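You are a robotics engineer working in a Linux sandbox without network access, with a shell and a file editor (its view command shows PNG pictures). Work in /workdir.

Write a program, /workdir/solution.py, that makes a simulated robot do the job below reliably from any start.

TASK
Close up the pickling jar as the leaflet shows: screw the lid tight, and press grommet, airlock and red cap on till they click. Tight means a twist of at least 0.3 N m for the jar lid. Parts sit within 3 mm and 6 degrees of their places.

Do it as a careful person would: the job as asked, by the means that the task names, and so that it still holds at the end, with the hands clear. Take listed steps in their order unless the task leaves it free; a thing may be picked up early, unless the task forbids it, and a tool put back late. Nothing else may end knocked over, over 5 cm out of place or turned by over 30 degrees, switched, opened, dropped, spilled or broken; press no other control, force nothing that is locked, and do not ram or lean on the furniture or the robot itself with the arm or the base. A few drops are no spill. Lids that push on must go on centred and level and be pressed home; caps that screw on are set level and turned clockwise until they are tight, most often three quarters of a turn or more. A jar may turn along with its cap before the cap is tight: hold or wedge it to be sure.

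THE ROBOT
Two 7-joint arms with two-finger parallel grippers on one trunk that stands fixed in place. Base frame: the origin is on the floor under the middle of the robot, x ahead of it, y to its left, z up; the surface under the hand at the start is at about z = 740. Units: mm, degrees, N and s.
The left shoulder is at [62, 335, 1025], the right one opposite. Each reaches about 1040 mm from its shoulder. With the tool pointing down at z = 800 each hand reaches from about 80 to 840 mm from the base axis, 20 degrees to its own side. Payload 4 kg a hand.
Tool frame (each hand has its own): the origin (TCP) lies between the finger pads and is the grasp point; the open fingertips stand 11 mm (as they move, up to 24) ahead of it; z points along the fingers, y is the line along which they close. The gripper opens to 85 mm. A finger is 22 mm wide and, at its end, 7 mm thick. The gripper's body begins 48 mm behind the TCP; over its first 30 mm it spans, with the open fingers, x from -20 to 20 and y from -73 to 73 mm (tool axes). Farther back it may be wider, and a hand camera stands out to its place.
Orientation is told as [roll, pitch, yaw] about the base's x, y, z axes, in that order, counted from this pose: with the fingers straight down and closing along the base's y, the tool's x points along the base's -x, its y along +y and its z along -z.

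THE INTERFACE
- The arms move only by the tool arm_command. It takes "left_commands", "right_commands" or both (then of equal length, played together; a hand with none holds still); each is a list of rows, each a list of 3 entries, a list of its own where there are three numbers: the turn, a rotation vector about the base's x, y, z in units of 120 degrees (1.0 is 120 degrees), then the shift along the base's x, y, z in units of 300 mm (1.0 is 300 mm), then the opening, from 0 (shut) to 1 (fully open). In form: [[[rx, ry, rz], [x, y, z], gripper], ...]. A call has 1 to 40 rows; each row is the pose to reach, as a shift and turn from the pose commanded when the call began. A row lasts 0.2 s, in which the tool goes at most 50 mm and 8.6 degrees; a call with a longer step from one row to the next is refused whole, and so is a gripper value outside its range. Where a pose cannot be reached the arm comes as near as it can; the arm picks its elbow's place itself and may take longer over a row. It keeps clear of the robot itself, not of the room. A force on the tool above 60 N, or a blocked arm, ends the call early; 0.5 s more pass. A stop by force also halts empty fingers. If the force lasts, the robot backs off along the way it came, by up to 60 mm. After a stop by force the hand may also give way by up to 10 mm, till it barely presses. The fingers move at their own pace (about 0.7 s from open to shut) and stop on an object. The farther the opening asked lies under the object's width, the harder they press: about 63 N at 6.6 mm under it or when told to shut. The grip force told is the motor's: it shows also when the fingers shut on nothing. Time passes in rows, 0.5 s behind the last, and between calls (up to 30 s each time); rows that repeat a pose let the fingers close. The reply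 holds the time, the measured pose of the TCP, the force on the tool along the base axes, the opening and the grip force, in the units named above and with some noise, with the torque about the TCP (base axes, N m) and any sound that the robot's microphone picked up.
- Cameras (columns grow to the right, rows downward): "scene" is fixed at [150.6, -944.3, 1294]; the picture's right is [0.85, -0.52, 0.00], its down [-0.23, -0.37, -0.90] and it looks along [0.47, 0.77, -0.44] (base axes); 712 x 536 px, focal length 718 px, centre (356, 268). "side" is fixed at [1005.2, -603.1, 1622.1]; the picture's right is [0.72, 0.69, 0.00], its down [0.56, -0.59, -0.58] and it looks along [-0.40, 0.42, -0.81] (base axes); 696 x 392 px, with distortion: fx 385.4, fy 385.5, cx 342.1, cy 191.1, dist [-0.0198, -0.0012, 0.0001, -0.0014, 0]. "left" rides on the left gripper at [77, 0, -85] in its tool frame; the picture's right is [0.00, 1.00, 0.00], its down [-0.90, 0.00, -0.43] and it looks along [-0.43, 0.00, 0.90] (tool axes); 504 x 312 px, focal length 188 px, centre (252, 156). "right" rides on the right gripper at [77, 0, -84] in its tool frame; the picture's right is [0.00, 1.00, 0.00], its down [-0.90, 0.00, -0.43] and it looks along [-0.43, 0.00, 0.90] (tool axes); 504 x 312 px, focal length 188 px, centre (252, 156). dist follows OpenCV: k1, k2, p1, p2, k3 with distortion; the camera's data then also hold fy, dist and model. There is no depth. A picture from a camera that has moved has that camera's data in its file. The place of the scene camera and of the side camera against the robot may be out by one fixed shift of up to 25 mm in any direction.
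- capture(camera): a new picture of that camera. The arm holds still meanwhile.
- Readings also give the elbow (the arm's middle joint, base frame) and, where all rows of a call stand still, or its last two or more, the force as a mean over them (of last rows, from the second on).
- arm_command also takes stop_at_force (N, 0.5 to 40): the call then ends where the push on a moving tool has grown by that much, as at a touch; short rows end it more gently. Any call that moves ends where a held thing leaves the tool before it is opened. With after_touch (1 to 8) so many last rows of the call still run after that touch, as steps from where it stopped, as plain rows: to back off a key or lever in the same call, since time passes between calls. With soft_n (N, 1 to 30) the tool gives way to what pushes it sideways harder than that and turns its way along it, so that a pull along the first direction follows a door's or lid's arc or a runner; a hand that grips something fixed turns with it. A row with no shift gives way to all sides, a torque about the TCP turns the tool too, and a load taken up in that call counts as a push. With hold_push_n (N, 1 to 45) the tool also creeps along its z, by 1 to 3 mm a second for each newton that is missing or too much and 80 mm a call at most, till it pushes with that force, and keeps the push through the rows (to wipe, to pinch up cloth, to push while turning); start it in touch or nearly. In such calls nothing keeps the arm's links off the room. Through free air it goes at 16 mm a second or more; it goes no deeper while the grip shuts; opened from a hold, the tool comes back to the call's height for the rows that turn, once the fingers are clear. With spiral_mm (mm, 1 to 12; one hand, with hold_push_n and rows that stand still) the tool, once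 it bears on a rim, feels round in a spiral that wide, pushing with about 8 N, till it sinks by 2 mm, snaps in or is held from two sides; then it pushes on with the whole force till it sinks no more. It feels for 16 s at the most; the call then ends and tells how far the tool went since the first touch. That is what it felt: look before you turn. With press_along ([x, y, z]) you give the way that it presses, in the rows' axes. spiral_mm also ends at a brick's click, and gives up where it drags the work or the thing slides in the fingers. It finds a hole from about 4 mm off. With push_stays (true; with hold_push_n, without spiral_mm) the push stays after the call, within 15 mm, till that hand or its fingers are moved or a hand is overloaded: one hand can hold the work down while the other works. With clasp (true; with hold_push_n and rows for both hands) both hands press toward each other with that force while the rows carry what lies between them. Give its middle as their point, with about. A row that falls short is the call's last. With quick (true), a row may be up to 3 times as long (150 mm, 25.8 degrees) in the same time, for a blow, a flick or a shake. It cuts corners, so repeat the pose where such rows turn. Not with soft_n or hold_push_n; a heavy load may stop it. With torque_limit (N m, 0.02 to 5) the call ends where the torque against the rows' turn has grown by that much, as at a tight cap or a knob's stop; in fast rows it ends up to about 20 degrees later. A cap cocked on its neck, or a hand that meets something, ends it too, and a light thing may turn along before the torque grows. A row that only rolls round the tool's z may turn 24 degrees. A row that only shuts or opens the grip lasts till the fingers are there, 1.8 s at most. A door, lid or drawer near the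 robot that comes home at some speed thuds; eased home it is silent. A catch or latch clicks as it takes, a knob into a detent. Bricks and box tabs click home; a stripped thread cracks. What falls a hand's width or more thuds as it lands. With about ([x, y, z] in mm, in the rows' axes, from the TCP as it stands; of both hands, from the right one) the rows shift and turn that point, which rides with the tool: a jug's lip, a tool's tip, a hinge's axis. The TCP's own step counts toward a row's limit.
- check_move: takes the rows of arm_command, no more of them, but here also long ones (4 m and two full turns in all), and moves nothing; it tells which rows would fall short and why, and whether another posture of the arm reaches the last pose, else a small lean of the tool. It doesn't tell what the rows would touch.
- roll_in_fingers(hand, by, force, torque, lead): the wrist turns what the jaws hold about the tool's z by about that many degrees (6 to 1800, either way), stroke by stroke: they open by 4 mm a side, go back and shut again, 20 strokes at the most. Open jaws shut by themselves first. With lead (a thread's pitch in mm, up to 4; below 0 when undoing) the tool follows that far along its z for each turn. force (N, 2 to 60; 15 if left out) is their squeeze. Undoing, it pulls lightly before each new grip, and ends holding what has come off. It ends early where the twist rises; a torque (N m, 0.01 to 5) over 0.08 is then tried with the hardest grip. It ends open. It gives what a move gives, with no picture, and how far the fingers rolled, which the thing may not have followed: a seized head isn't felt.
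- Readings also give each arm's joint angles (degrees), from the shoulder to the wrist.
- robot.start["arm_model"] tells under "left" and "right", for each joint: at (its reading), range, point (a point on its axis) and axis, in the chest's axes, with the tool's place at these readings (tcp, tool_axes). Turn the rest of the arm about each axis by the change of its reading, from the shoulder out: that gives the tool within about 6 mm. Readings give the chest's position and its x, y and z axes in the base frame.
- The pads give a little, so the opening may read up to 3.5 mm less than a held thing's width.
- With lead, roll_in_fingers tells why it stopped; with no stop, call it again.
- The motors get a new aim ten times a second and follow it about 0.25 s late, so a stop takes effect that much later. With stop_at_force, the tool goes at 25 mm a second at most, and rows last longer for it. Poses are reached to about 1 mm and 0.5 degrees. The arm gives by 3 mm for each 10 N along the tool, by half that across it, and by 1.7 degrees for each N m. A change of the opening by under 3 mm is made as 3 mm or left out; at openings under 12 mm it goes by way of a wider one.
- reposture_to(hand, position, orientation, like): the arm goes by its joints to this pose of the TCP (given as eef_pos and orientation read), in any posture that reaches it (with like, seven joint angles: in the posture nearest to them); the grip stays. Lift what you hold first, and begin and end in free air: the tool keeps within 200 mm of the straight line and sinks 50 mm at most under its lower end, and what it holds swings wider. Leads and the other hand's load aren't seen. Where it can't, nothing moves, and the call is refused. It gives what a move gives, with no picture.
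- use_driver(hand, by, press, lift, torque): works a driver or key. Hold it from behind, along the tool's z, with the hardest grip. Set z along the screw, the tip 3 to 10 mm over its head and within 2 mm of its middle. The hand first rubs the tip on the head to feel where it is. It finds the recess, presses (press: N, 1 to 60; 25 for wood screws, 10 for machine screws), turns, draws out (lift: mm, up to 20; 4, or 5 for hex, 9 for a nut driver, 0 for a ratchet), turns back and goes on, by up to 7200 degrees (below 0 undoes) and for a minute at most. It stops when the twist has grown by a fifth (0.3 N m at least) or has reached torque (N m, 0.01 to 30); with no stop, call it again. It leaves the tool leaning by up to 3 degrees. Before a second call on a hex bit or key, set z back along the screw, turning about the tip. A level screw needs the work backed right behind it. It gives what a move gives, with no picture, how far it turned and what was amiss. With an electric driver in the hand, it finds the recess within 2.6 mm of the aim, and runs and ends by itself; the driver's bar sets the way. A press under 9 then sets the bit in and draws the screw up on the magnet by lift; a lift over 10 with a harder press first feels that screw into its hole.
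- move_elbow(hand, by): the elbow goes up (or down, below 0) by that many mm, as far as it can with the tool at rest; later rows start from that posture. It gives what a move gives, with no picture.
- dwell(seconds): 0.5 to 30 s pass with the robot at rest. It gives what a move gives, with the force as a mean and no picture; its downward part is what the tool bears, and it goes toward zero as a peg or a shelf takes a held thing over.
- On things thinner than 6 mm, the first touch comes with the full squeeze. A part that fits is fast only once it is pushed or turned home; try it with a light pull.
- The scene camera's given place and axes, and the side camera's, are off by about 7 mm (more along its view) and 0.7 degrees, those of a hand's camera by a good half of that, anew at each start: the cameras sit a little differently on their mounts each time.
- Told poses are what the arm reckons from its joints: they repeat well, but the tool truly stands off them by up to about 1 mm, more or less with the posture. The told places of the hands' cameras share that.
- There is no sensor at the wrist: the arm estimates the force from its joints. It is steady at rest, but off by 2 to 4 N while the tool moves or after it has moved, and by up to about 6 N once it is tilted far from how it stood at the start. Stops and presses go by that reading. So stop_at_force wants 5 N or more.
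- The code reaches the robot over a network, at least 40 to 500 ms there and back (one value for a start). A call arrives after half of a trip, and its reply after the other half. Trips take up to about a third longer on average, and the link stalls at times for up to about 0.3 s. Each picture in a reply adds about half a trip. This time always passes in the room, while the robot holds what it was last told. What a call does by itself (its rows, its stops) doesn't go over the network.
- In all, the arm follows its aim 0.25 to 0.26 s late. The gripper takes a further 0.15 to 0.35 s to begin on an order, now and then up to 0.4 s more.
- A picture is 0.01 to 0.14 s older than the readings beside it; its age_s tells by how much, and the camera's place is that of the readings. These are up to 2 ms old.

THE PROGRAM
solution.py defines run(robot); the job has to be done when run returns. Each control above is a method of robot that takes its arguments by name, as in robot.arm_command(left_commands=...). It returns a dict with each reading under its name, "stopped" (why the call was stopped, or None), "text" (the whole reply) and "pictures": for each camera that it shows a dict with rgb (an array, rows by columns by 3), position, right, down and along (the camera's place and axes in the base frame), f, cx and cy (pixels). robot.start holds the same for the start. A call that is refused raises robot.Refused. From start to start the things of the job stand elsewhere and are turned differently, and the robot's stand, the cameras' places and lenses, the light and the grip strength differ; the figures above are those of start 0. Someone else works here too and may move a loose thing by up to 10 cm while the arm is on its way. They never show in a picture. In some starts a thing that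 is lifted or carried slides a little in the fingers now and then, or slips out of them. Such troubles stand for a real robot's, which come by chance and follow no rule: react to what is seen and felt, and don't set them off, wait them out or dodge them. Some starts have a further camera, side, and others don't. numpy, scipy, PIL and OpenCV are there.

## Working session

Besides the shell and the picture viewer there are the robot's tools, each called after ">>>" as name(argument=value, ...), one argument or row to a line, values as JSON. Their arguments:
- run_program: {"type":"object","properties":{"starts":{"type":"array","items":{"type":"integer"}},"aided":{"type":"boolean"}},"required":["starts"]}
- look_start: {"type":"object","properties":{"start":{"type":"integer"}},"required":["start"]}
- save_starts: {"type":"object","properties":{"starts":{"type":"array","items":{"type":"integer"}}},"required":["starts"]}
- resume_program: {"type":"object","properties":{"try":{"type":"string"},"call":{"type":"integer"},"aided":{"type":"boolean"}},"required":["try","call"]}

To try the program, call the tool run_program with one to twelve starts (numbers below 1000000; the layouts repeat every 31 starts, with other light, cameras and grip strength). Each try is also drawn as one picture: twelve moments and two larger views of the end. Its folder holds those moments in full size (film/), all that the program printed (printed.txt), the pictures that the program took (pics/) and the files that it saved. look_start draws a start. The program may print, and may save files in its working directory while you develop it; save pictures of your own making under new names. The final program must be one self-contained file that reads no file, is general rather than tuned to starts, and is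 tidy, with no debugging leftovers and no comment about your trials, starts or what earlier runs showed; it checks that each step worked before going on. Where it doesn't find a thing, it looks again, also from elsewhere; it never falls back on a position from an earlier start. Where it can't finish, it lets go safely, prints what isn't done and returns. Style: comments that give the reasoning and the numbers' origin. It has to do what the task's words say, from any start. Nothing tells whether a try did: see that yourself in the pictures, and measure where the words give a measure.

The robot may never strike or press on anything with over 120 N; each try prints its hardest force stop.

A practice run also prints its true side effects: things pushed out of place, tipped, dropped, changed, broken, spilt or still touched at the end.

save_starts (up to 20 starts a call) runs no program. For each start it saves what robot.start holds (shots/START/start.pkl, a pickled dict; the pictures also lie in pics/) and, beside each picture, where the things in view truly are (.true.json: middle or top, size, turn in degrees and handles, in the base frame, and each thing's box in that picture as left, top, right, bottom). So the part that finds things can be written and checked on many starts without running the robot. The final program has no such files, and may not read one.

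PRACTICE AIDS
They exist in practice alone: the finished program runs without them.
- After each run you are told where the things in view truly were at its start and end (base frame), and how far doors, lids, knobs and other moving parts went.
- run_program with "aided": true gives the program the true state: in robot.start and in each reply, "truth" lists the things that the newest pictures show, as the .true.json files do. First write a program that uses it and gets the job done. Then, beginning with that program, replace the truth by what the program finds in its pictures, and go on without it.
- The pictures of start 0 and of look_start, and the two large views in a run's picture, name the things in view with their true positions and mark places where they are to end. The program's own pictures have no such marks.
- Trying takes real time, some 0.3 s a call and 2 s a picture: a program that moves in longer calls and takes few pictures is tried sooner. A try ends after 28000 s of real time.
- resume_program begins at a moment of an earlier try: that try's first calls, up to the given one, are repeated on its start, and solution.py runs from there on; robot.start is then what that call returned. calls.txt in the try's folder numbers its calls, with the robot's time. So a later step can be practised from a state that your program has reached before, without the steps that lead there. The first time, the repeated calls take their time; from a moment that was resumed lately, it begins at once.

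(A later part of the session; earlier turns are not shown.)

```bash
cd /workdir; ls; wc -l src/*; cat mk.sh; cat ev.sh; cat seg.sh
```

```text
__pycache__
air.pkl
allt.pkl
ba.pkl
ba.py
cal.pkl
cal.py
cst.py
dat.py
e2.py
e3.py
e4.py
e5.py
e6.py
ev.sh
fing.py
fing2.py
found.pkl
lg.py
lib0.py
mk.sh
mont.py
mounts.pkl
o1.py
o2.py
ortho.py
pics
runs
seg.sh
short.sh
shots
solution.py
src
src_v2
start0
t1.py
t10.py
t11.py
t12.py
t13.py
t14.py
t15.py
t16.py
t17.py
t18.py
t19.py
t2.py
t3.py
t4.py
t5.py
t6.py
t7.py
t8.py
t9.py
tab.py
v
vlog.py
  201 src/arms.py
   76 src/dev.py
  347 src/eye.py
  292 src/eye_v1.py
   95 src/find.py
  751 src/job.py
 1762 total
#!/bin/bash
cd /workdir; cat src/eye.py src/find.py src/arms.py src/job.py > solution.py; for f in "$@"; do cat src/$f.py >> solution.py; done; python -m py_compile solution.py && wc -l solution.py
#!/bin/bash
# ev.sh RUNPREFIX [regex]: key events of each run
for d in runs/$1*/; do n=${d##*start}; n=${n%/}; echo "== $d L$((n%31)) $(tail -1 $d/dbg.txt)"; grep -v '  \. ' $d/dbg.txt | grep -E "${2:-TROUBLE|Traceback|Error|untwist|put_down|lift_off|retrieve|inspect False|take False|pop|thud|crack}" | cut -c1-${3:-190}; done
#!/bin/bash
# seg.sh run t0 t1 [q]
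awk -v a=$2 -v b=$3 '$1+0>=a && $1+0<=b' runs/$1*/dbg.txt | sed -E 's/ Tz [-0-9.]+//; s/#[0-9]+ +//' | ( [ -n "$4" ] && cat || sed 's/ q \[[^]]*\]//' ) | cut -c1-${W:-175}
```

```bash
cd /workdir; cat src/job.py
```

```text
# ------------------------------------------------------------------ the parts

# width: the diameter taken; ask: the opening asked for; zone: where that diameter lies along the axis;
# level: how far along the axis the pads reach; slant: the most that the fingers may differ from the axis.
Grip = namedtuple('Grip', 'width ask zone level slant')
# seat: height of the part's middle over the jar's rim; base: what it is lined up with; slack: how far above its
# seat it may be let go; top: the grip for setting it in; under: a grip from its other end, along the reversed axis.
Part = namedtuple('Part', 'label seat base slack top under')
PARTS = {
    'weight': Part('glass weight', -12, 'neck', 4, Grip(15.5, 0, (-3, 11), -0.5, 40), Grip(49, 0, (3, 11), 3, 30)),
    'gasket': Part('gasket', -1, 'neck', 7, Grip(58, 38, (0, 5), -3.5, 30), Grip(58, 38, (-5, 5), -3.5, 30)),
    'lid': Part('lid', 13, 'gasket', 4, Grip(38, 0, (2, 17), 4, 40), Grip(67, 0, (-1, 17), 3, 30)),
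    'grommet': Part('grommet', 21.5, 'lid', 6, Grip(23, 19, (1, 8.5), 0, 80), Grip(16, 12.5, (-1, 8.5), 0.5, 30)),
    'airlock': Part('airlock', 45.5, 'grommet', 5, Grip(33.5, 0, (-15, 39), -3, 110), Grip(8.4, 0, (16, 39), 22, 30)),
    'cup': Part('float cup', 58.5, 'lid', 32, Grip(21, 18, (-16, 16), 6, 100), Grip(21, 18, (-16, 16), 5, 100)),
    'cap': Part('red cap', 82.5, 'lid', 4, Grip(41, 0, (-5, 5), -3.5, 40), Grip(41, 0, (-5, 5), -3.5, 30)),
}
PUSH_FITS = ('grommet', 'airlock', 'cap')
ATTEMPTS = 6
JAR_HEIGHT = 115.0
LID_PITCH, LID_TRAVEL = 4.0, 8.0
TABLE_EDGE = 500.0
WORK_AREA = ((470, 850), (-700, 380))

Grasp = namedtuple('Grasp', 'cost hand grip slant side opening pose')


def grasp_pose(body, grip, slant, side, opening, floor):
    """The tool's pose for a grip, and how many mm of the part's axis then lie between the pads."""
    axis = body.axis if grip is PARTS[body.name].top else -body.axis
    side = unit(side - (side @ axis) * axis)
    sin, cos = np.sin(np.radians(slant)), np.cos(np.radians(slant))
    x, z = sin * axis + cos * side, sin * side - cos * axis
    axes = np.c_[x, np.cross(z, x), z]
    closed = min(grip.width, grip.ask or grip.width)
    tip = tip_ahead(closed)
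    # The pad's leading corner lies half a pad (11 mm) short of the axis from above, and 8 mm past it from the side.
    corner = body.centre + grip.level * axis + (19 * slant / 90 - 11) * side
    pose = Pose(corner + 11 * x - tip * z, axes)
    if z[2] < -0.5:
        sunk = max(np.max(floor + room - placed(points, [pose])[0, :, 2])
                   for points, room in (hand_points(round(closed)), hand_points(round(opening))))
        pose = backed(pose, max(sunk, 0) / -z[2])
    core = (body.centre + np.outer(np.arange(*grip.zone, 0.5), axis) - pose.place) @ axes
    return pose, 0.5 * np.sum((np.abs(core[:, 0]) < 10.5) & (core[:, 2] < tip - 1))


class Job:
    def __init__(self, robot):
        self.arms = Arms(robot)
        self.mounts = {hand: np.zeros(6) for hand in SHOULDERS}
        self.table, self.rim = 740.0, None
        self.loose = {}     # parts lying about, as last seen
        self.stack = {}     # the neck and what is on it
        self.held = {}      # hand: the part in that hand's tool frame
        self.taken = {}     # hand: the grasp it holds that part with
        self.vacated = []   # where parts have been picked from the table
        self.mistaken = []  # what looked like a part from afar, but not from near
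        self.clicks = 0     # the count of clicks at which the part being fitted is home
        self.stations = cycle(((620, 10), (560, 25), (660, 15)))

    # -------------------------------------------------------------- looking

    def look(self, hand):
        picture = self.arms.call('capture', camera=hand)['pictures'][hand]
        hands = [(*self.arms.pose(h), self.arms.width(h)) for h in (hand, OTHER[hand])]
        view = View(picture, hands, self.mounts[hand], self.table)
        view.hiding = [*self.stack.values(), *(self.in_hand(h) for h in self.held)]
        return view

    def in_hand(self, hand):
        """Where the held part is now. Rubber is squashed between the pads."""
        part, (place, axes) = self.held[hand], self.arms.pose(hand)
        squashed = max(1 - self.arms.width(hand) / self.taken[hand].grip.width, 0) * (part.name in ('gasket', 'grommet'))
        return Body(part.name, place + axes @ part.centre, axes @ part.axis,
                    np.eye(3) - squashed * np.outer(axes[:, 1], axes[:, 1]))

    def hold(self, hand, body):
        """Note a part's pose in a hand. Flat pads keep a round part midway between them and parallel to them."""
        place, axes = self.arms.pose(hand)
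        self.held[hand] = Body(body.name, (body.centre - place) @ axes * [1, 0, 1], body.axis @ axes * [1, 0, 1])

    def get_ready(self):
        """Bring each arm into the posture with joint 7 mid-range, and find how its camera sits."""
        for hand, side in (('left', 1), ('right', -1)):
            self.arms.untwist(hand, [480, 300 * side, 1000])
        for hand, y in (('left', 90), ('right', -350)):
            views = []
            for shift in (0, -70, 70):
                # At this lean the fingers show against the table top.
                self.travel(hand, Pose(np.array([640, y + shift, 985]), leaning(55, 0)))
                views.append(self.look(hand))
                self.mounts[hand], share = calibrate(views)
                if share > 0.8:
                    break

    def survey(self, x, lean):
        """Four pictures from about 320 mm above the table, which cover all that the hands can reach."""
        views = []
        for hand, stops in (('right', (-240, -460)), ('left', (-20, 200))):
            for y in stops:
                self.travel(hand, Pose(np.array([x, y, 985]), leaning(lean, 0)))
                views.append(self.look(hand))
            self.park(hand)
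        return views

    def search(self, names):
        """Survey the table till the jar and the first of these parts are found, each time from other places."""
        for _ in range(3):
            views = self.survey(*next(self.stations))
            if self.rim is None:
                self.find_jar(views)
            if self.rim is None:
                continue
            for name in names:
                known = [*self.loose.values(), *(body for body in self.mistaken if body.name == name)]
                body = self.loose.get(name) or find(name, views, self.table, WORK_AREA, known)
                if body:
                    self.loose[name] = body
            self.mistaken = []
            if names[0] in self.loose:
                return
        raise Trouble('it is nowhere to be seen' if self.stack else 'the jar is nowhere to be seen')

    def find_jar(self, views):
        for spot, _ in spots('pickles', views, self.table + PATCHES['pickles'][3], WORK_AREA, 1):
            level = self.table + JAR_HEIGHT - half_height('neck')
            neck = max((Body('neck', [spot[0] + x, spot[1] + y, level]).fit(views, loose=(8, 0.3))
                        for x, y in product((-10, 0, 10), (-24, -12, 0, 12, 24))), key=lambda body: body.support)
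            if neck.support > 0.2:
                self.stack['neck'] = Body('neck', neck.centre)
                self.rim = neck.centre + half_height('neck') * UP
                self.table = self.rim[2] - JAR_HEIGHT

    def vantage(self, hand, body, views):
        """A pose from which the hand's camera sees a part about 35 degrees off the vertical, and from a new side."""
        forward = heading(body.centre - SHOULDERS[hand])
        points, room = hand_points(FULL_OPENING)
        choices = []
        for bearing, lean, height in product(range(90, 271, 45), (10, 25, 40, 55), (180, 240)):
            way = toward(forward + bearing)
            eye, axes = body.centre + 130 * way + height * UP, leaning(lean, forward)
            pose = Pose(eye - axes @ CAMERA_PLACE, axes)
            right, down, along = CAMERA_AXES @ ((body.centre - eye) @ axes)
            in_view = abs(right) < along and -0.65 * along < down < 0.08 * along + 0.25 * abs(right)
            if in_view and FOLDED < stretch(hand, pose) < REACH:
                cost = 10 * max(np.max(room + 15 - self.clearance(placed(points, [pose]), body.name)), 0)
                cost += 3 * max(15 - self.clearance(np.linspace(body.centre + 0.15 * (eye - body.centre), eye, 20), body.name).min(), 0)
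                cost += sum(40 * max(way @ unit((view.place - body.centre) * [1, 1, 0]), 0) for view in views)
                cost += norm(pose.place - self.arms.pose(hand).place) / 20 + height / 6 + lean / 5
                cost += max(25 - wrist_bend(hand, pose), 0)
                cost -= 60 * abs(way @ body.axis) * (body.name == 'cup' and abs(open_end(body, views)) < 0.05)
                choices.append((cost, pose))
        if not choices:
            raise Trouble('it lies out of reach')
        return min(choices, key=lambda choice: choice[0])[1]

    def locate(self, name, hand):
        """Look at a loose part from two sides. Pictures from before somebody moved it are dropped."""
        self.park(OTHER[hand])
        if self.arms.twisted(hand):
            self.park(hand)
        self.arms.asked[hand] = FULL_OPENING
        views = []
        for _ in range(6):
            body = self.loose[name]
            self.travel(hand, self.vantage(hand, body, views))
            view = self.look(hand)
            others = [other for other in self.loose.values() if other is not body]
            if not self.still_there(body, view):
                views, body = [], find(name, [view], self.table, around(body.centre, 140), others)
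            views.append(view)
            body = body and find(name, views, self.table, around(body.centre, 40), others)
            if not body:
                self.mistaken.append(self.loose.pop(name))
                raise Trouble('it is not where it was seen')
            self.loose[name] = body
            if len(views) > 2 or len(views) == 2 and (name != 'cup' or abs(open_end(body, views)) > 0.05):
                return views
        raise Trouble('it does not show twice in the same place')

    @staticmethod
    def still_there(body, view):
        again = Body(body.name, body.centre, body.axis).fit([view], (5, 4, 3, 2.5), loose=(2, 4))
        return again.support > 0.5 * body.support and norm(np.cross(again.centre - body.centre, unit(body.centre - view.place))) < 5

    # -------------------------------------------------------------- moving about

    def clearance(self, points, but=None):
        """How far each point is from the bench's furniture, the jar and the loose parts."""
        if self.rim is None:
            return points[..., 2] - self.table - JAR_HEIGHT
        foot = self.rim - JAR_HEIGHT * UP
        gaps = [outside(np.abs(points - foot - box.mean(1)) - (box[:, 1] - box[:, 0]) / 2) for box in FURNITURE]
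        gaps += [body.distance(points) for body in (*self.loose.values(), *self.stack.values()) if body.name != but]
        return np.min(gaps, axis=0)

    def route(self, hand, start, goal, load=None):
        """Rows that rise, cross and come down, drawn back toward the shoulder if that keeps them clearer."""
        points, _ = hand_points(round(max(self.arms.asked[hand], self.arms.width(hand))))
        if load:
            points = np.vstack([points, load.skin()])
        best = None
        for pull, rise in sorted(product((0, 70, 140), range(0, 281, 40)), key=lambda pair: 1.5 * pair[0] + pair[1]):
            level = min(start.place[2], goal.place[2]) + rise
            corners = [within_reach(hand, moved(end, max(level - end.place[2], 0) * UP
                                                - pull * toward(heading(end.place - SHOULDERS[hand])))) for end in (start, goal)]
            poses = []
            for first, second in zip([start, *corners], [*corners, goal]):
                # The motors run 0.25 s late, so a corner is only turned cleanly if its row is repeated.
                poses += [within_reach(hand, pose) for pose in line(hand, first, second)] + [second]
            poses = poses[:-1]
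            world = placed(points, [start, *poses])
            # The board's peg, 34 high, has the table's colour and is not looked for: it is flown over everywhere.
            gaps = np.minimum(self.clearance(world), world[..., 2] - self.table - 25).min(1)
            gone = np.array([[norm(pose.place - end.place) for end in (start, goal)] for pose in [start, *poses]])
            wanted = np.minimum(20, (gaps[[0, -1]] - 2 + 0.25 * gone).min(1))
            lacking = max(np.max(wanted - gaps), 0)
            if best is None or lacking < best[0] - 1:
                best = lacking, poses
            if lacking == 0:
                break
        return best[1]

    def travel(self, hand, goal):
        self.arms.go(hand, self.route(hand, self.arms.pose(hand), goal, self.held.get(hand)))

    def park(self, hand):
        """Off the table's front edge, on the hand's own side, where the other arm never comes."""
        home = Pose(np.array([450, 1.15 * SHOULDERS[hand][1], 980]), leaning(25, 0))
        if norm(self.arms.pose(hand).place - home.place) > 20:
            self.travel(hand, home)
        if self.arms.twisted(hand):
            self.arms.untwist(hand, home.place)

    def bearing(self, hand):
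        """The azimuth along which a hand comes to the jar: from its shoulder, but well to its own side."""
        side = np.sign(SHOULDERS[hand][1])
        return -side * max(-side * heading(self.rim - SHOULDERS[hand]), 28)

    def hover(self, name):
        """Where a part's middle is when it hangs 10 mm over what it goes on."""
        top = max(body.heights()[1] for body in self.stack.values())
        return np.array([*self.rim[:2], top + 10 + half_height(name)])

    def upright(self, hand, part, centre):
        """The pose that holds a part, given in the tool frame, upright at a place."""
        closing = np.cross(toward(self.bearing(hand)), UP)
        own = unit(np.array([0, 1, 0]) - part.axis[1] * part.axis)
        axes = np.c_[UP, closing, np.cross(UP, closing)] @ np.array([part.axis, own, np.cross(part.axis, own)])
        return Pose(centre - axes @ part.centre, axes)

    def watch(self, hand, level):
        """Put a hand's camera 185 mm from the jar's axis, at right angles to the working hand.

        At a lean of 85 degrees it sees from 30 mm above its own level to 140 mm below; any lower than
        80 mm over the rim, and the hand would hang among the loose parts.
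        """
        azimuth = -60 * np.sign(SHOULDERS[hand][1])
        axes = leaning(85, azimuth)
        eye = np.array([*self.rim[:2], max(level, self.rim[2] + 80)]) - 185 * toward(azimuth)
        self.arms.asked[hand] = FULL_OPENING
        if norm(self.arms.pose(hand).place + axes @ CAMERA_PLACE - eye) > 22:
            self.travel(hand, Pose(eye - axes @ CAMERA_PLACE, axes))

    # -------------------------------------------------------------- picking up
< truncated lines 269-451 >
...):
            raise Trouble('it slipped out of the fingers')
        old, (x, y, z) = self.in_hand(hand), self.arms.pose(hand).axes.T
        guesses = [Body(old.name, old.centre + shift, turn(tilt * y) @ old.axis, old.squash) for shift, tilt in
                   ((0, 0), (0, 15), (0, -15), (7 * x, 0), (-7 * x, 0), (7 * z, 0), (-7 * z, 0))]
        body = max((guess.fit(views, loose=(4, 6)) for guess in guesses),
                   key=lambda body: body.support - 0.004 * norm(body.centre - old.centre) - 0.002 * angle(body.axis, old.axis))
        if body.support < 0.15:
            raise Trouble('it no longer shows between the fingers')
        self.hold(hand, body)

    def let_go(self, hand, lift=0.5):
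        """Open a little and draw back along the fingers, which are beside the part all the way."""
        self.arms.grip(hand, min(self.taken[hand].grip.width + 12, FULL_OPENING))
        self.held.pop(hand, None)
        here = self.arms.pose(hand)
        self.arms.straight(hand, within_reach(hand, moved(here, 55 * unit(lift * UP - here.axes[:, 2]))), 14)

    # -------------------------------------------------------------- setting in

    def line_up(self, name, own, side):
        """Measure the jar's axis in the working hand's pictures, and shift the watcher's to agree.

        Each arm is off by about a millimetre, so only what one camera sees of both things counts.
        """
        base, reaches = self.stack[name], (4, 3, 2.5, 2.5)
        near = Body(name, base.centre).fit(own, reaches, loose=(1.0, 0.2))
        both = Body(name, near.centre).fit([*own, side], reaches, loose=(1.0, 0.2))
        shift = np.r_[near.centre[:2], both.centre[2]] - base.centre if near.support > 0.25 else 0
        self.rim = self.rim + shift
        for body in self.stack.values():
            body.centre = body.centre + shift
        far = Body(name, base.centre).fit([side], reaches, loose=(0.7, 0.2))
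        side.place = side.place + (base.centre - far.centre) * (far.support > 0.2)

    def set_in(self, name, hand):
        """Carry the held part over the jar, line it up by both cameras, and lower it till it bears."""
        arms, part, hover = self.arms, PARTS[name], self.hover(name)
        # From a little short of the jar, the hand's camera sees past the part to where it goes.
        short = hover + 20 * UP - 45 * toward(self.bearing(hand))
        self.travel(hand, within_reach(hand, self.upright(hand, self.held[hand], short)))
        own = [self.look(hand)]
        self.refit(hand, own)
        self.watch(OTHER[hand], hover[2] + half_height(name))
        for aside in ((0, 0, 0), (0, 0, 0), (1.2, 0, 0), (-1.2, 0, 0), (0, 1.2, 0), (0, -1.2, 0)):
            for _ in range(3):
                arms.straight(hand, self.upright(hand, self.held[hand], self.hover(name)), 15)
                views = [self.look(hand), self.look(OTHER[hand])]
                self.line_up(part.base, own + views[:1], views[1])
                self.refit(hand, views)
                body = self.in_hand(hand)
                if norm(body.centre - self.hover(name)) < 3 and angle(body.axis, UP) < 4:
                    break
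            above = self.upright(hand, self.held[hand], self.hover(name) - 5 * UP + aside)
            for _ in range(2):
                arms.straight(hand, above)
            arms.feel(hand, self.upright(hand, self.held[hand], self.rim + (part.seat - 1.5) * UP + aside), 2.5)
            if not self.gripping(hand):
                raise Trouble('it slipped out of the fingers')
            if self.in_hand(hand).centre[2] - self.rim[2] - part.seat < part.slack:
                return
            arms.straight(hand, above)
        raise Trouble('it does not go in')

    def come_over(self, hand, level, opening, twist=0):
        """Bring the fingertips 25 mm over a level on the jar's axis, with the other hand watching.

        Returns the pose at that level, which is as upright as the arm can be.
        """
        watcher = OTHER[hand]
        if norm((self.arms.pose(watcher).place - self.rim)[:2]) < 80:
            self.park(watcher)
        if self.arms.twisted(hand):
            self.park(hand)
        self.arms.asked[hand] = opening
        for lean in range(0, 40, 3):
            axes = leaning(lean, heading(self.rim - SHOULDERS[hand])) @ turn(-twist * UP)
            pose = Pose(np.array([*self.rim[:2], level]) - tip_ahead(opening) * axes[:, 2], axes)
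            if stretch(hand, moved(pose, 25 * UP)) < REACH:
                break
        self.travel(hand, moved(pose, 25 * UP))
        self.watch(watcher, level + 10)
        return pose

    def press(self, hand, clicks):
        """Push down 3 mm (3 to 4 N) at a time till the count of clicks is reached, then take the load off.

        The arm twists and drifts sideways under load, which would pry the fit, so each step undoes that.
        """
        arms = self.arms
        arms.nudge(hand)
        axes, rest = arms.pose(hand).axes, arms.read(hand, 'contact_force')
        shift, twist = np.zeros(3), np.zeros(3)
        for _ in range(25):
            push = arms.read(hand, 'contact_force') - rest
            if arms.clicks >= clicks or push[2] > 47:       # push fits take 45 N at most; at 60 the robot stops
                break
            step, undo = np.r_[0.2 * push[:2], -3], 0.5 * turn_between(arms.pose(hand).axes, axes)
            if arms.nudge(hand, step, undo):
                return
            shift, twist = shift + step, twist + undo
        arms.nudge(hand, -shift, -twist)

    def press_on(self, name, clicks):
        """Press the top part home with the fingertips: shut, or spread on the open airlock's rim.

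        A part that is still gripped cannot follow the jerk of the click, and may pop out again.
        """
        hand = nearest_hand(self.rim)
        pose = self.come_over(hand, self.stack[name].heights()[1], 20 if name == 'airlock' else 0)
        self.arms.feel(hand, moved(pose, -3 * UP), 3)
        self.press(hand, clicks)
        self.arms.straight(hand, within_reach(hand, moved(pose, 30 * UP)))
        self.arms.grip(hand, 50)

    def turn_lid(self, sense, strokes):
        """Turn the lid clockwise (sense 1) or back (-1), following its thread; returns the strokes it took.

        A stroke is 270 degrees, which joint 7 can do with 40 to spare at either end. Clockwise it ends when tight.
        """
        arms, hand, grip = self.arms, nearest_hand(self.rim), PARTS['lid'].top
        spread = grip.width + 14
        pose = self.come_over(hand, self.stack['lid'].heights()[1] + 3, spread, 135 * sense)
        lid, _ = self.inspect('lid', hand, -LID_TRAVEL, PARTS['lid'].slack)
        if lid.support < 0.2:
            raise Trouble('it does not show on the jar')
        self.stack['lid'] = Body('lid', [*self.rim[:2], lid.centre[2]])
        pose = Pose(lid.centre + (grip.level + 1) * UP - tip_ahead(grip.width) * pose.axes[:, 2], pose.axes)
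        idle = []
        try:
            for stroke in range(1, strokes + 1):
                if arms.feel(hand, pose, 5) > 3:
                    raise Trouble('the fingers do not get round the lid')
                idle.append(arms.read(hand, 'torque')[2])
                arms.grip(hand, 0)
                rows = [Pose(pose.place - LID_PITCH * a / 360 * UP, turn(-a * UP) @ pose.axes) for a in sense * np.arange(10, 271, 10)]
                if sense < 0:
                    arms.follow(hand, rows)
                elif arms.follow(hand, rows, torque_limit=0.35) and self.tighten(hand, np.mean(idle)):
                    return stroke
                arms.grip(hand, spread)
                here = arms.pose(hand)
                gone = (sense * (heading(pose.axes[:, 0]) - heading(here.axes[:, 0])) + 45) % 360 - 45
                arms.go(hand, [Pose(here.place, here.axes @ turn(-a * UP)) for a in sense * np.linspace(0, gone, 15)[1:]])
                pose = moved(pose, (here.place[2] - pose.place[2]) * UP)
            if sense > 0:
                raise Trouble('it does not get tight')
            return strokes
        finally:
            arms.grip(hand, spread)
            arms.straight(hand, moved(arms.pose(hand), 35 * UP))

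    def tighten(self, hand, idle):
        """Turn on by degrees till the twist at rest reads 0.6 N m twice: the task's 0.3, and the reading's error."""
        twists = [0.0]
        while min(twists[-2:]) < 0.6 and len(twists) < 25:
            self.arms.nudge(hand, twist=-0.7 * UP)
            twists.append(self.arms.read(hand, 'torque')[2] - idle)
        self.arms.nudge(hand, twist=1.7 * max(twists[-1], 0) * UP)
        return min(twists[-2:]) >= 0.6

    # -------------------------------------------------------------- checking

    def inspect(self, name, hand, low, high):
        """The part as both cameras see it, and whether it is level on the jar's axis, so far over its seat."""
        seat = Body(name, self.rim + PARTS[name].seat * UP)
        views = [self.look(hand), self.look(OTHER[hand])]
        if name not in ('gasket', 'lid'):
            self.line_up('lid' if 'lid' in self.stack else 'neck', views[:1], views[1])
        in_glass = name in ('weight', 'cup')
        for view in views:
            view.hiding = view.hiding * (not in_glass)
        guesses = [Body(name, seat.centre + rise * UP) for rise in np.arange(low, high + 20, 5)]
        body = max((guess.fit(views, loose=(4, 6)) for guess in guesses),
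                   key=lambda body: body.support - 0.005 * norm(body.centre - seat.centre))
        off, (_, top, radius) = body.centre - seat.centre, seat.solids[0]
        if in_glass and body.support < 0.35:
            # Through glass its edges hardly show, but its colour does, through the opening.
            uv, _ = views[0].project(seat.centre + top * UP + 0.5 * radius * circle(UP, 16))
            return seat, views[0].sample(views[0].likeness(name), uv).mean() > 0.5
        # The fit's tilt is good to about 2 mm at the rim, which on the grommet is more than 6 degrees.
        level = angle(body.axis, UP) < max(6, 130 / max(radius, half_height(name)))
        return body, body.support > 0.15 and level and norm(off[:2]) < 3 and low - 3 < off[2] < high + 3

    def check_set(self, name, hand):
        """Add a part that was let go to the stack. If it shows on the jar but sits wrongly, it is loose again."""
        self.stack.pop(name, None)
        body, seated = self.inspect(name, hand, 0, PARTS[name].slack * (name in (*PUSH_FITS, 'lid')))
        if seated:
            self.stack[name] = Body(name, [*self.rim[:2], body.centre[2]])
        elif body.support > 0.3:
            self.loose[name] = body
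            raise Trouble('it sits askew')
        else:
            raise Trouble('it does not show on the jar')

    def on_jar(self, name):
        return name in self.loose and self.loose[name].centre[2] > self.rim[2] - 20

    def retrieve(self, name):
        """Find a part that was lost: on the jar if the hand that had it is there, or else on the table."""
        hand = min(SHOULDERS, key=lambda h: norm((self.arms.pose(h).place - self.rim)[:2]))
        if norm((self.arms.pose(hand).place - self.rim)[:2]) < 80:
            self.come_over(hand, self.hover(name)[2] + half_height(name), 50)
            with suppress(Trouble):
                self.check_set(name, hand)
        if name not in self.stack and name not in self.loose:
            self.search([name])

    # -------------------------------------------------------------- the steps

    def put_on(self, name):
        hand = self.lift_off(self.loose[name]) if self.on_jar(name) else self.fetch(name)
        self.clicks = self.arms.clicks + 1
        self.set_in(name, hand)
        self.let_go(hand)
        if name == 'cup':
            self.come_over(hand, self.stack['airlock'].heights()[1] + 10, 50)
        self.check_set(name, hand)

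    def screw_down(self):
        """A lid that binds before it is down and level is cross-threaded, and is taken back off its thread."""
        hand, strokes = nearest_hand(self.rim), self.turn_lid(1, 6)
        lid, seated = self.inspect('lid', hand, -LID_TRAVEL, -LID_TRAVEL)
        if not seated:
            self.turn_lid(-1, strokes)
            self.check_set('lid', hand)
            raise Trouble('it bound before it was down')
        self.stack['lid'] = Body('lid', [*self.rim[:2], lid.centre[2]])
        self.rim[2] = lid.centre[2] + LID_TRAVEL - PARTS['lid'].seat

    def click_home(self, name):
        if self.arms.clicks < self.clicks:
            self.press_on(name, self.clicks)
        if self.arms.clicks < self.clicks:
            self.check_set(name, nearest_hand(self.rim))
            self.loose[name] = self.stack.pop(name)
            raise Trouble('it does not click')
        self.stack[name] = Body(name, self.rim + PARTS[name].seat * UP)

    def assemble(self, name):
        """Do one step of the leaflet, going on from wherever a mishap leaves the part."""
        for _ in range(ATTEMPTS):
            try:
                self.empty_hands()
                if name not in self.stack and name not in self.loose:
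                    self.retrieve(name)
                if name not in self.stack:
                    self.put_on(name)
                if name == 'lid':
                    self.screw_down()
                elif name in PUSH_FITS:
                    self.click_home(name)
                return True
            except Trouble as trouble:
                print(f'{PARTS[name].label}: {trouble}')
        return False

    def stand_clear(self):
        with suppress(Trouble):
            self.empty_hands()
        for hand in SHOULDERS:
            with suppress(Trouble):
                if hand in self.held:
                    here = self.arms.pose(hand)
                    self.arms.feel(hand, moved(here, (self.table - here.place[2]) * UP), 5)
                    self.let_go(hand)
                self.park(hand)


def nearest_hand(place):
    return min(SHOULDERS, key=lambda hand: norm(SHOULDERS[hand] - place))


def around(centre, radius):
    return [(c - radius, c + radius) for c in centre[:2]]


def squared(body):
    """A tilt under 6 degrees is within the fit's error, and most parts lie flat."""
    axis = body.axis
    if abs(axis[2]) > np.cos(np.radians(6)):
        axis = np.sign(axis[2]) * UP
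    elif abs(axis[2]) < np.sin(np.radians(6)):
        axis = axis * [1, 1, 0]
    flat = Body(body.name, body.centre, axis, body.squash)
    flat.support = body.support
    return flat


def run(robot):
    job, steps = Job(robot), list(PARTS)
    try:
        job.get_ready()
        job.search(steps)
        while steps and job.assemble(steps[0]):
            steps.pop(0)
    except Trouble as trouble:
        print(trouble)
    job.stand_clear()
    print('Not done: ' + ', '.join(PARTS[name].label for name in steps) if steps else 'The jar is closed up.')
```

```bash
cd /workdir; sed -n 265,455p src/job.py
```

```text
        if norm(self.arms.pose(hand).place + axes @ CAMERA_PLACE - eye) > 22:
            self.travel(hand, Pose(eye - axes @ CAMERA_PLACE, axes))

    # -------------------------------------------------------------- picking up

    def grasps(self, body, grips, hands=tuple(SHOULDERS), suits=lambda pose: True):
        """All ways to take a part, cheapest first. Costs count about a point for each mm of lacking room."""
        part, floor, found = PARTS[body.name], self.floor_under(body), []
        for grip in grips:
            axis = body.axis if grip is part.top else -body.axis
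            steepest = np.cross(axis, np.cross(axis, UP)) if abs(axis[2]) < 0.99 else across(axis)[0]
            for slant, roll in product(range(10, grip.slant + 1, 10), range(0, 360, 15)):
                side = turn(roll * axis) @ unit(steepest)
                for spare in (14, 7):
                    opening = min(grip.width + spare, FULL_OPENING)
                    lean = angle(np.sin(np.radians(slant)) * side - np.cos(np.radians(slant)) * axis, -UP)
                    if lean > 50 and floor < self.table + 50 and not self.held:
                        continue
                    pose, contact = grasp_pose(body, grip, slant, side, opening, floor)
                    if contact < 2.5 or not suits(pose):
                        continue
                    points, room = hand_points(round(opening))
                    costs = {hand: self.strain(hand, body, pose, grip is part.top) for hand in hands}
                    if min(costs.values()) < np.inf:
                        way_in = placed(points, [backed(pose, back) for back in (0, 20, 50)])
                        lacking = np.max(room + 3 - self.clearance(way_in, body.name))
                        cost = 4 * max(lacking - 3, 0) + max(lacking, 0) + 20 / contact + (14 - spare) / 2
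                        cost += (lean / 25) ** 2 * (not self.held) + (slant / 60) ** 2
                        found += [Grasp(cost + strain, hand, grip, slant, side, opening, pose) for hand, strain in costs.items()]
        return sorted((grasp for grasp in found if grasp.cost < np.inf), key=lambda grasp: grasp.cost)

    def floor_under(self, body):
        """The level that the fingers must stay above: a tilted part leans on a board's edge from the table."""
        return max(body.heights()[0] - 2.5 * (body.name == 'weight'), self.table - 1) - 0.5

    def strain(self, hand, body, pose, onward):
        """What it costs an arm to take a part so and, if it goes onward, to hold it over the jar."""
        spans = [stretch(hand, pose), stretch(hand, backed(pose, 50))]
        if onward:
            part = Body(body.name, (body.centre - pose.place) @ pose.axes, body.axis @ pose.axes)
            spans.append(stretch(hand, self.upright(hand, part, self.hover(body.name))))
        twist = abs(lean_and_twist(hand, pose)[1])
        if max(spans) > REACH or min(spans) < FOLDED or twist > 172:
            return np.inf
        return max(max(spans) - 690, 0) / 10 + (twist / 70) ** 2 + max(twist - 150, 0) / 4

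    def choose(self, body, grasps):
        """The cheapest of the grasps that the robot agrees it can reach."""
        tried = []
        for grasp in grasps:
            hand = grasp.hand
            if any(hand == other.hand and norm(turn_between(grasp.pose.axes, other.pose.axes)) < 14 for other in tried):
                continue
            near = backed(grasp.pose, 50)
            if self.arms.can_follow(hand, self.route(hand, self.arms.pose(hand), near) + line(hand, near, grasp.pose)):
                return grasp
            tried.append(grasp)
            if len(tried) == 12:
                break
        raise Trouble('no grip on it can be reached')

    def take(self, body, grasp, views):
        """Go near, look once more, feel the way in and close. False if the fingers met something first."""
        hand, arms = grasp.hand, self.arms
        arms.asked[hand] = grasp.opening
        self.travel(hand, backed(grasp.pose, 50))
        view = self.look(hand)
        if not self.still_there(body, view):
            raise Trouble('it moved while the hand was on its way')
        body = squared(Body(body.name, body.centre, body.axis).fit([*views, view], (3, 2.5, 2.5), loose=(3, 5)))
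        pose, _ = grasp_pose(body, grasp.grip, grasp.slant, grasp.side, grasp.opening, self.floor_under(body))
        arms.straight(hand, backed(pose, 40))
        if arms.feel(hand, pose, 5) > 3:
            arms.straight(hand, backed(pose, 50))
            return False
        arms.grip(hand, grasp.grip.ask)
        self.taken[hand] = grasp
        if not self.gripping(hand):
            width = arms.width(hand)
            self.let_go(hand, 0)
            raise Trouble(f'the fingers closed to {width:.0f} mm without it')
        self.loose.pop(body.name, None)
        self.hold(hand, body)
        return True

    def gripping(self, hand):
        """Whether the fingers press on something of the right size; the pads give by up to 3.5 mm."""
        grip, width = self.taken[hand].grip, self.arms.width(hand)
        return self.arms.read(hand, 'grip_force') > 1 and (grip.ask or grip.width) - 4 < width < grip.width + 3

    def options(self, body):
        part = PARTS[body.name]
        return self.grasps(body, [part.top]) or self.grasps(body, [part.under])

    def fetch(self, name):
        """Pick a part up from the table; returns the hand that holds it ready to be set in."""
        rough = self.options(squared(self.loose[name]))
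        hand = rough[0].hand if rough else nearest_hand(self.loose[name].centre)
        views = self.locate(name, hand)
        body = squared(self.loose[name])
        grasps = sorted(self.options(body), key=lambda grasp: grasp.cost + 2 * (grasp.hand != hand))
        for _ in range(4):
            grasp = self.choose(body, grasps)
            self.park(OTHER[grasp.hand])
            if self.take(body, grasp, views):
                self.vacated.append(body.centre)
                return grasp.hand if grasp.grip is PARTS[name].top else self.hand_over(grasp.hand)
            # A board's edge or the peg is under a finger: come in turned by 30 degrees or more.
            grasps = [other for other in grasps if abs(other.pose.axes[:, 1] @ grasp.pose.axes[:, 1]) < 0.87]
        raise Trouble('something is in the way of the fingers')

    def lift_off(self, body):
        """Take a part that sits wrongly on the jar and draw it up, unless it holds fast."""
        grasp = self.choose(body, self.grasps(body, [PARTS[body.name].top], [nearest_hand(self.rim)]))
        hand = grasp.hand
        if not self.take(body, grasp, [self.look(OTHER[hand])]):
            raise Trouble('the fingers do not get round it')
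        rise = max(self.hover(body.name)[2] - body.centre[2], 5)
        if self.arms.feel(hand, moved(self.arms.pose(hand), rise * UP), 2.5) > 3:
            self.let_go(hand)
            raise Trouble('it sticks')
        return hand

    def put_down(self, hand):
        """Lay the held part where one has lain, on its end or its side, whichever keeps the fingers steeper."""
        part = self.held[hand]
        lean = (np.degrees(np.arctan2(part.axis[0], -part.axis[2])) + 45) % 90 - 45
        points, _ = hand_points(FULL_OPENING)
        choices = []
        for spot in self.vacated:
            axes = leaning(lean, heading(spot - SHOULDERS[hand]))
            body = Body(part.name, spot, axes @ part.axis)
            pose = Pose(spot + (self.table - 1 - body.heights()[0]) * UP - axes @ part.centre, axes)
            room = min(self.clearance(np.vstack([body.skin(), *placed(points, [pose])])).min(), spot[0] - TABLE_EDGE, 30)
            choices.append((max(stretch(hand, moved(pose, 40 * UP)) - REACH, 0) - room, pose))
        pose = min(choices, key=lambda choice: choice[0])[1]
        self.park(OTHER[hand])
        self.travel(hand, moved(pose, 40 * UP))
        self.arms.feel(hand, pose, 4)
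        self.loose[part.name] = self.in_hand(hand)
        self.let_go(hand)

    def empty_hands(self):
        for hand in list(self.held):
            if self.gripping(hand):
                self.put_down(hand)
            else:
                self.let_go(hand)

    def hand_over(self, giver):
        """Turn a part over: the other hand takes it from the far end, with its fingers across the giver's."""
        arms, taker, part = self.arms, OTHER[giver], self.held[giver]
        side = np.sign(SHOULDERS[giver][1])
        points, room = hand_points(round(arms.width(giver)))
        own = np.array([part.axis, [0, 1, 0], np.cross(part.axis, [0, 1, 0])])
        meetings = []
        for y, roll in product((-170, 170), range(0, 360, 45)):
            # Both hands lie level over the table's front half, high enough for their wrists to clear the parts.
            body = Body(part.name, [580, self.rim[1] + y, self.table + 200], [0, -side, 0])
            closing = turn(roll * body.axis) @ UP
            axes = np.c_[body.axis, closing, np.cross(body.axis, closing)] @ own
            pose = Pose(body.centre - axes @ part.centre, axes)
            cost = self.strain(giver, body, pose, False) + 4 * max(np.max(room + 15 - self.clearance(placed(points, [pose]))), 0)
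            if cost < np.inf and axes[2, 0] > -0.5:
                grasps = self.grasps(body, [PARTS[part.name].top], [taker],
                                     lambda other: abs(other.axes[:, 1] @ closing) < 0.1 and other.axes[2, 0] > -0.5)
                if grasps:
                    meetings.append((cost + grasps[0].cost, pose))
        meetings = (pose for _, pose in sorted(meetings, key=lambda meeting: meeting[0]))
        pose = next((pose for pose in meetings if arms.can_follow(giver, self.route(giver, arms.pose(giver), pose, part))), None)
        if pose is None:
            raise Trouble('the hands cannot meet to turn it over')
        self.travel(giver, pose)
        views = [self.look(giver)]
        self.refit(giver, views)
        body, closing = self.in_hand(giver), arms.pose(giver).axes[:, 1]
        grasps = self.grasps(body, [PARTS[part.name].top], [taker],
                             lambda other: abs(other.axes[:, 1] @ closing) < 0.15 and other.axes[2, 0] > -0.5)
        if not self.take(body, self.choose(body, grasps), views):
            raise Trouble('the hands touched while passing it')
        self.let_go(giver, 0)
        self.park(giver)
        return taker

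    def refit(self, hand, views):
        """Measure the held part anew, since it can slide and turn between the pads."""
        if not self.gripping(hand):
            raise Trouble('it slipped out of the fingers')
        old, (x, y, z) = self.in_hand(hand), self.arms.pose(hand).axes.T
        guesses = [Body(old.name, old.centre + shift, turn(tilt * y) @ old.axis, old.squash) for shift, tilt in
                   ((0, 0), (0, 15), (0, -15), (7 * x, 0), (-7 * x, 0), (7 * z, 0), (-7 * z, 0))]
```

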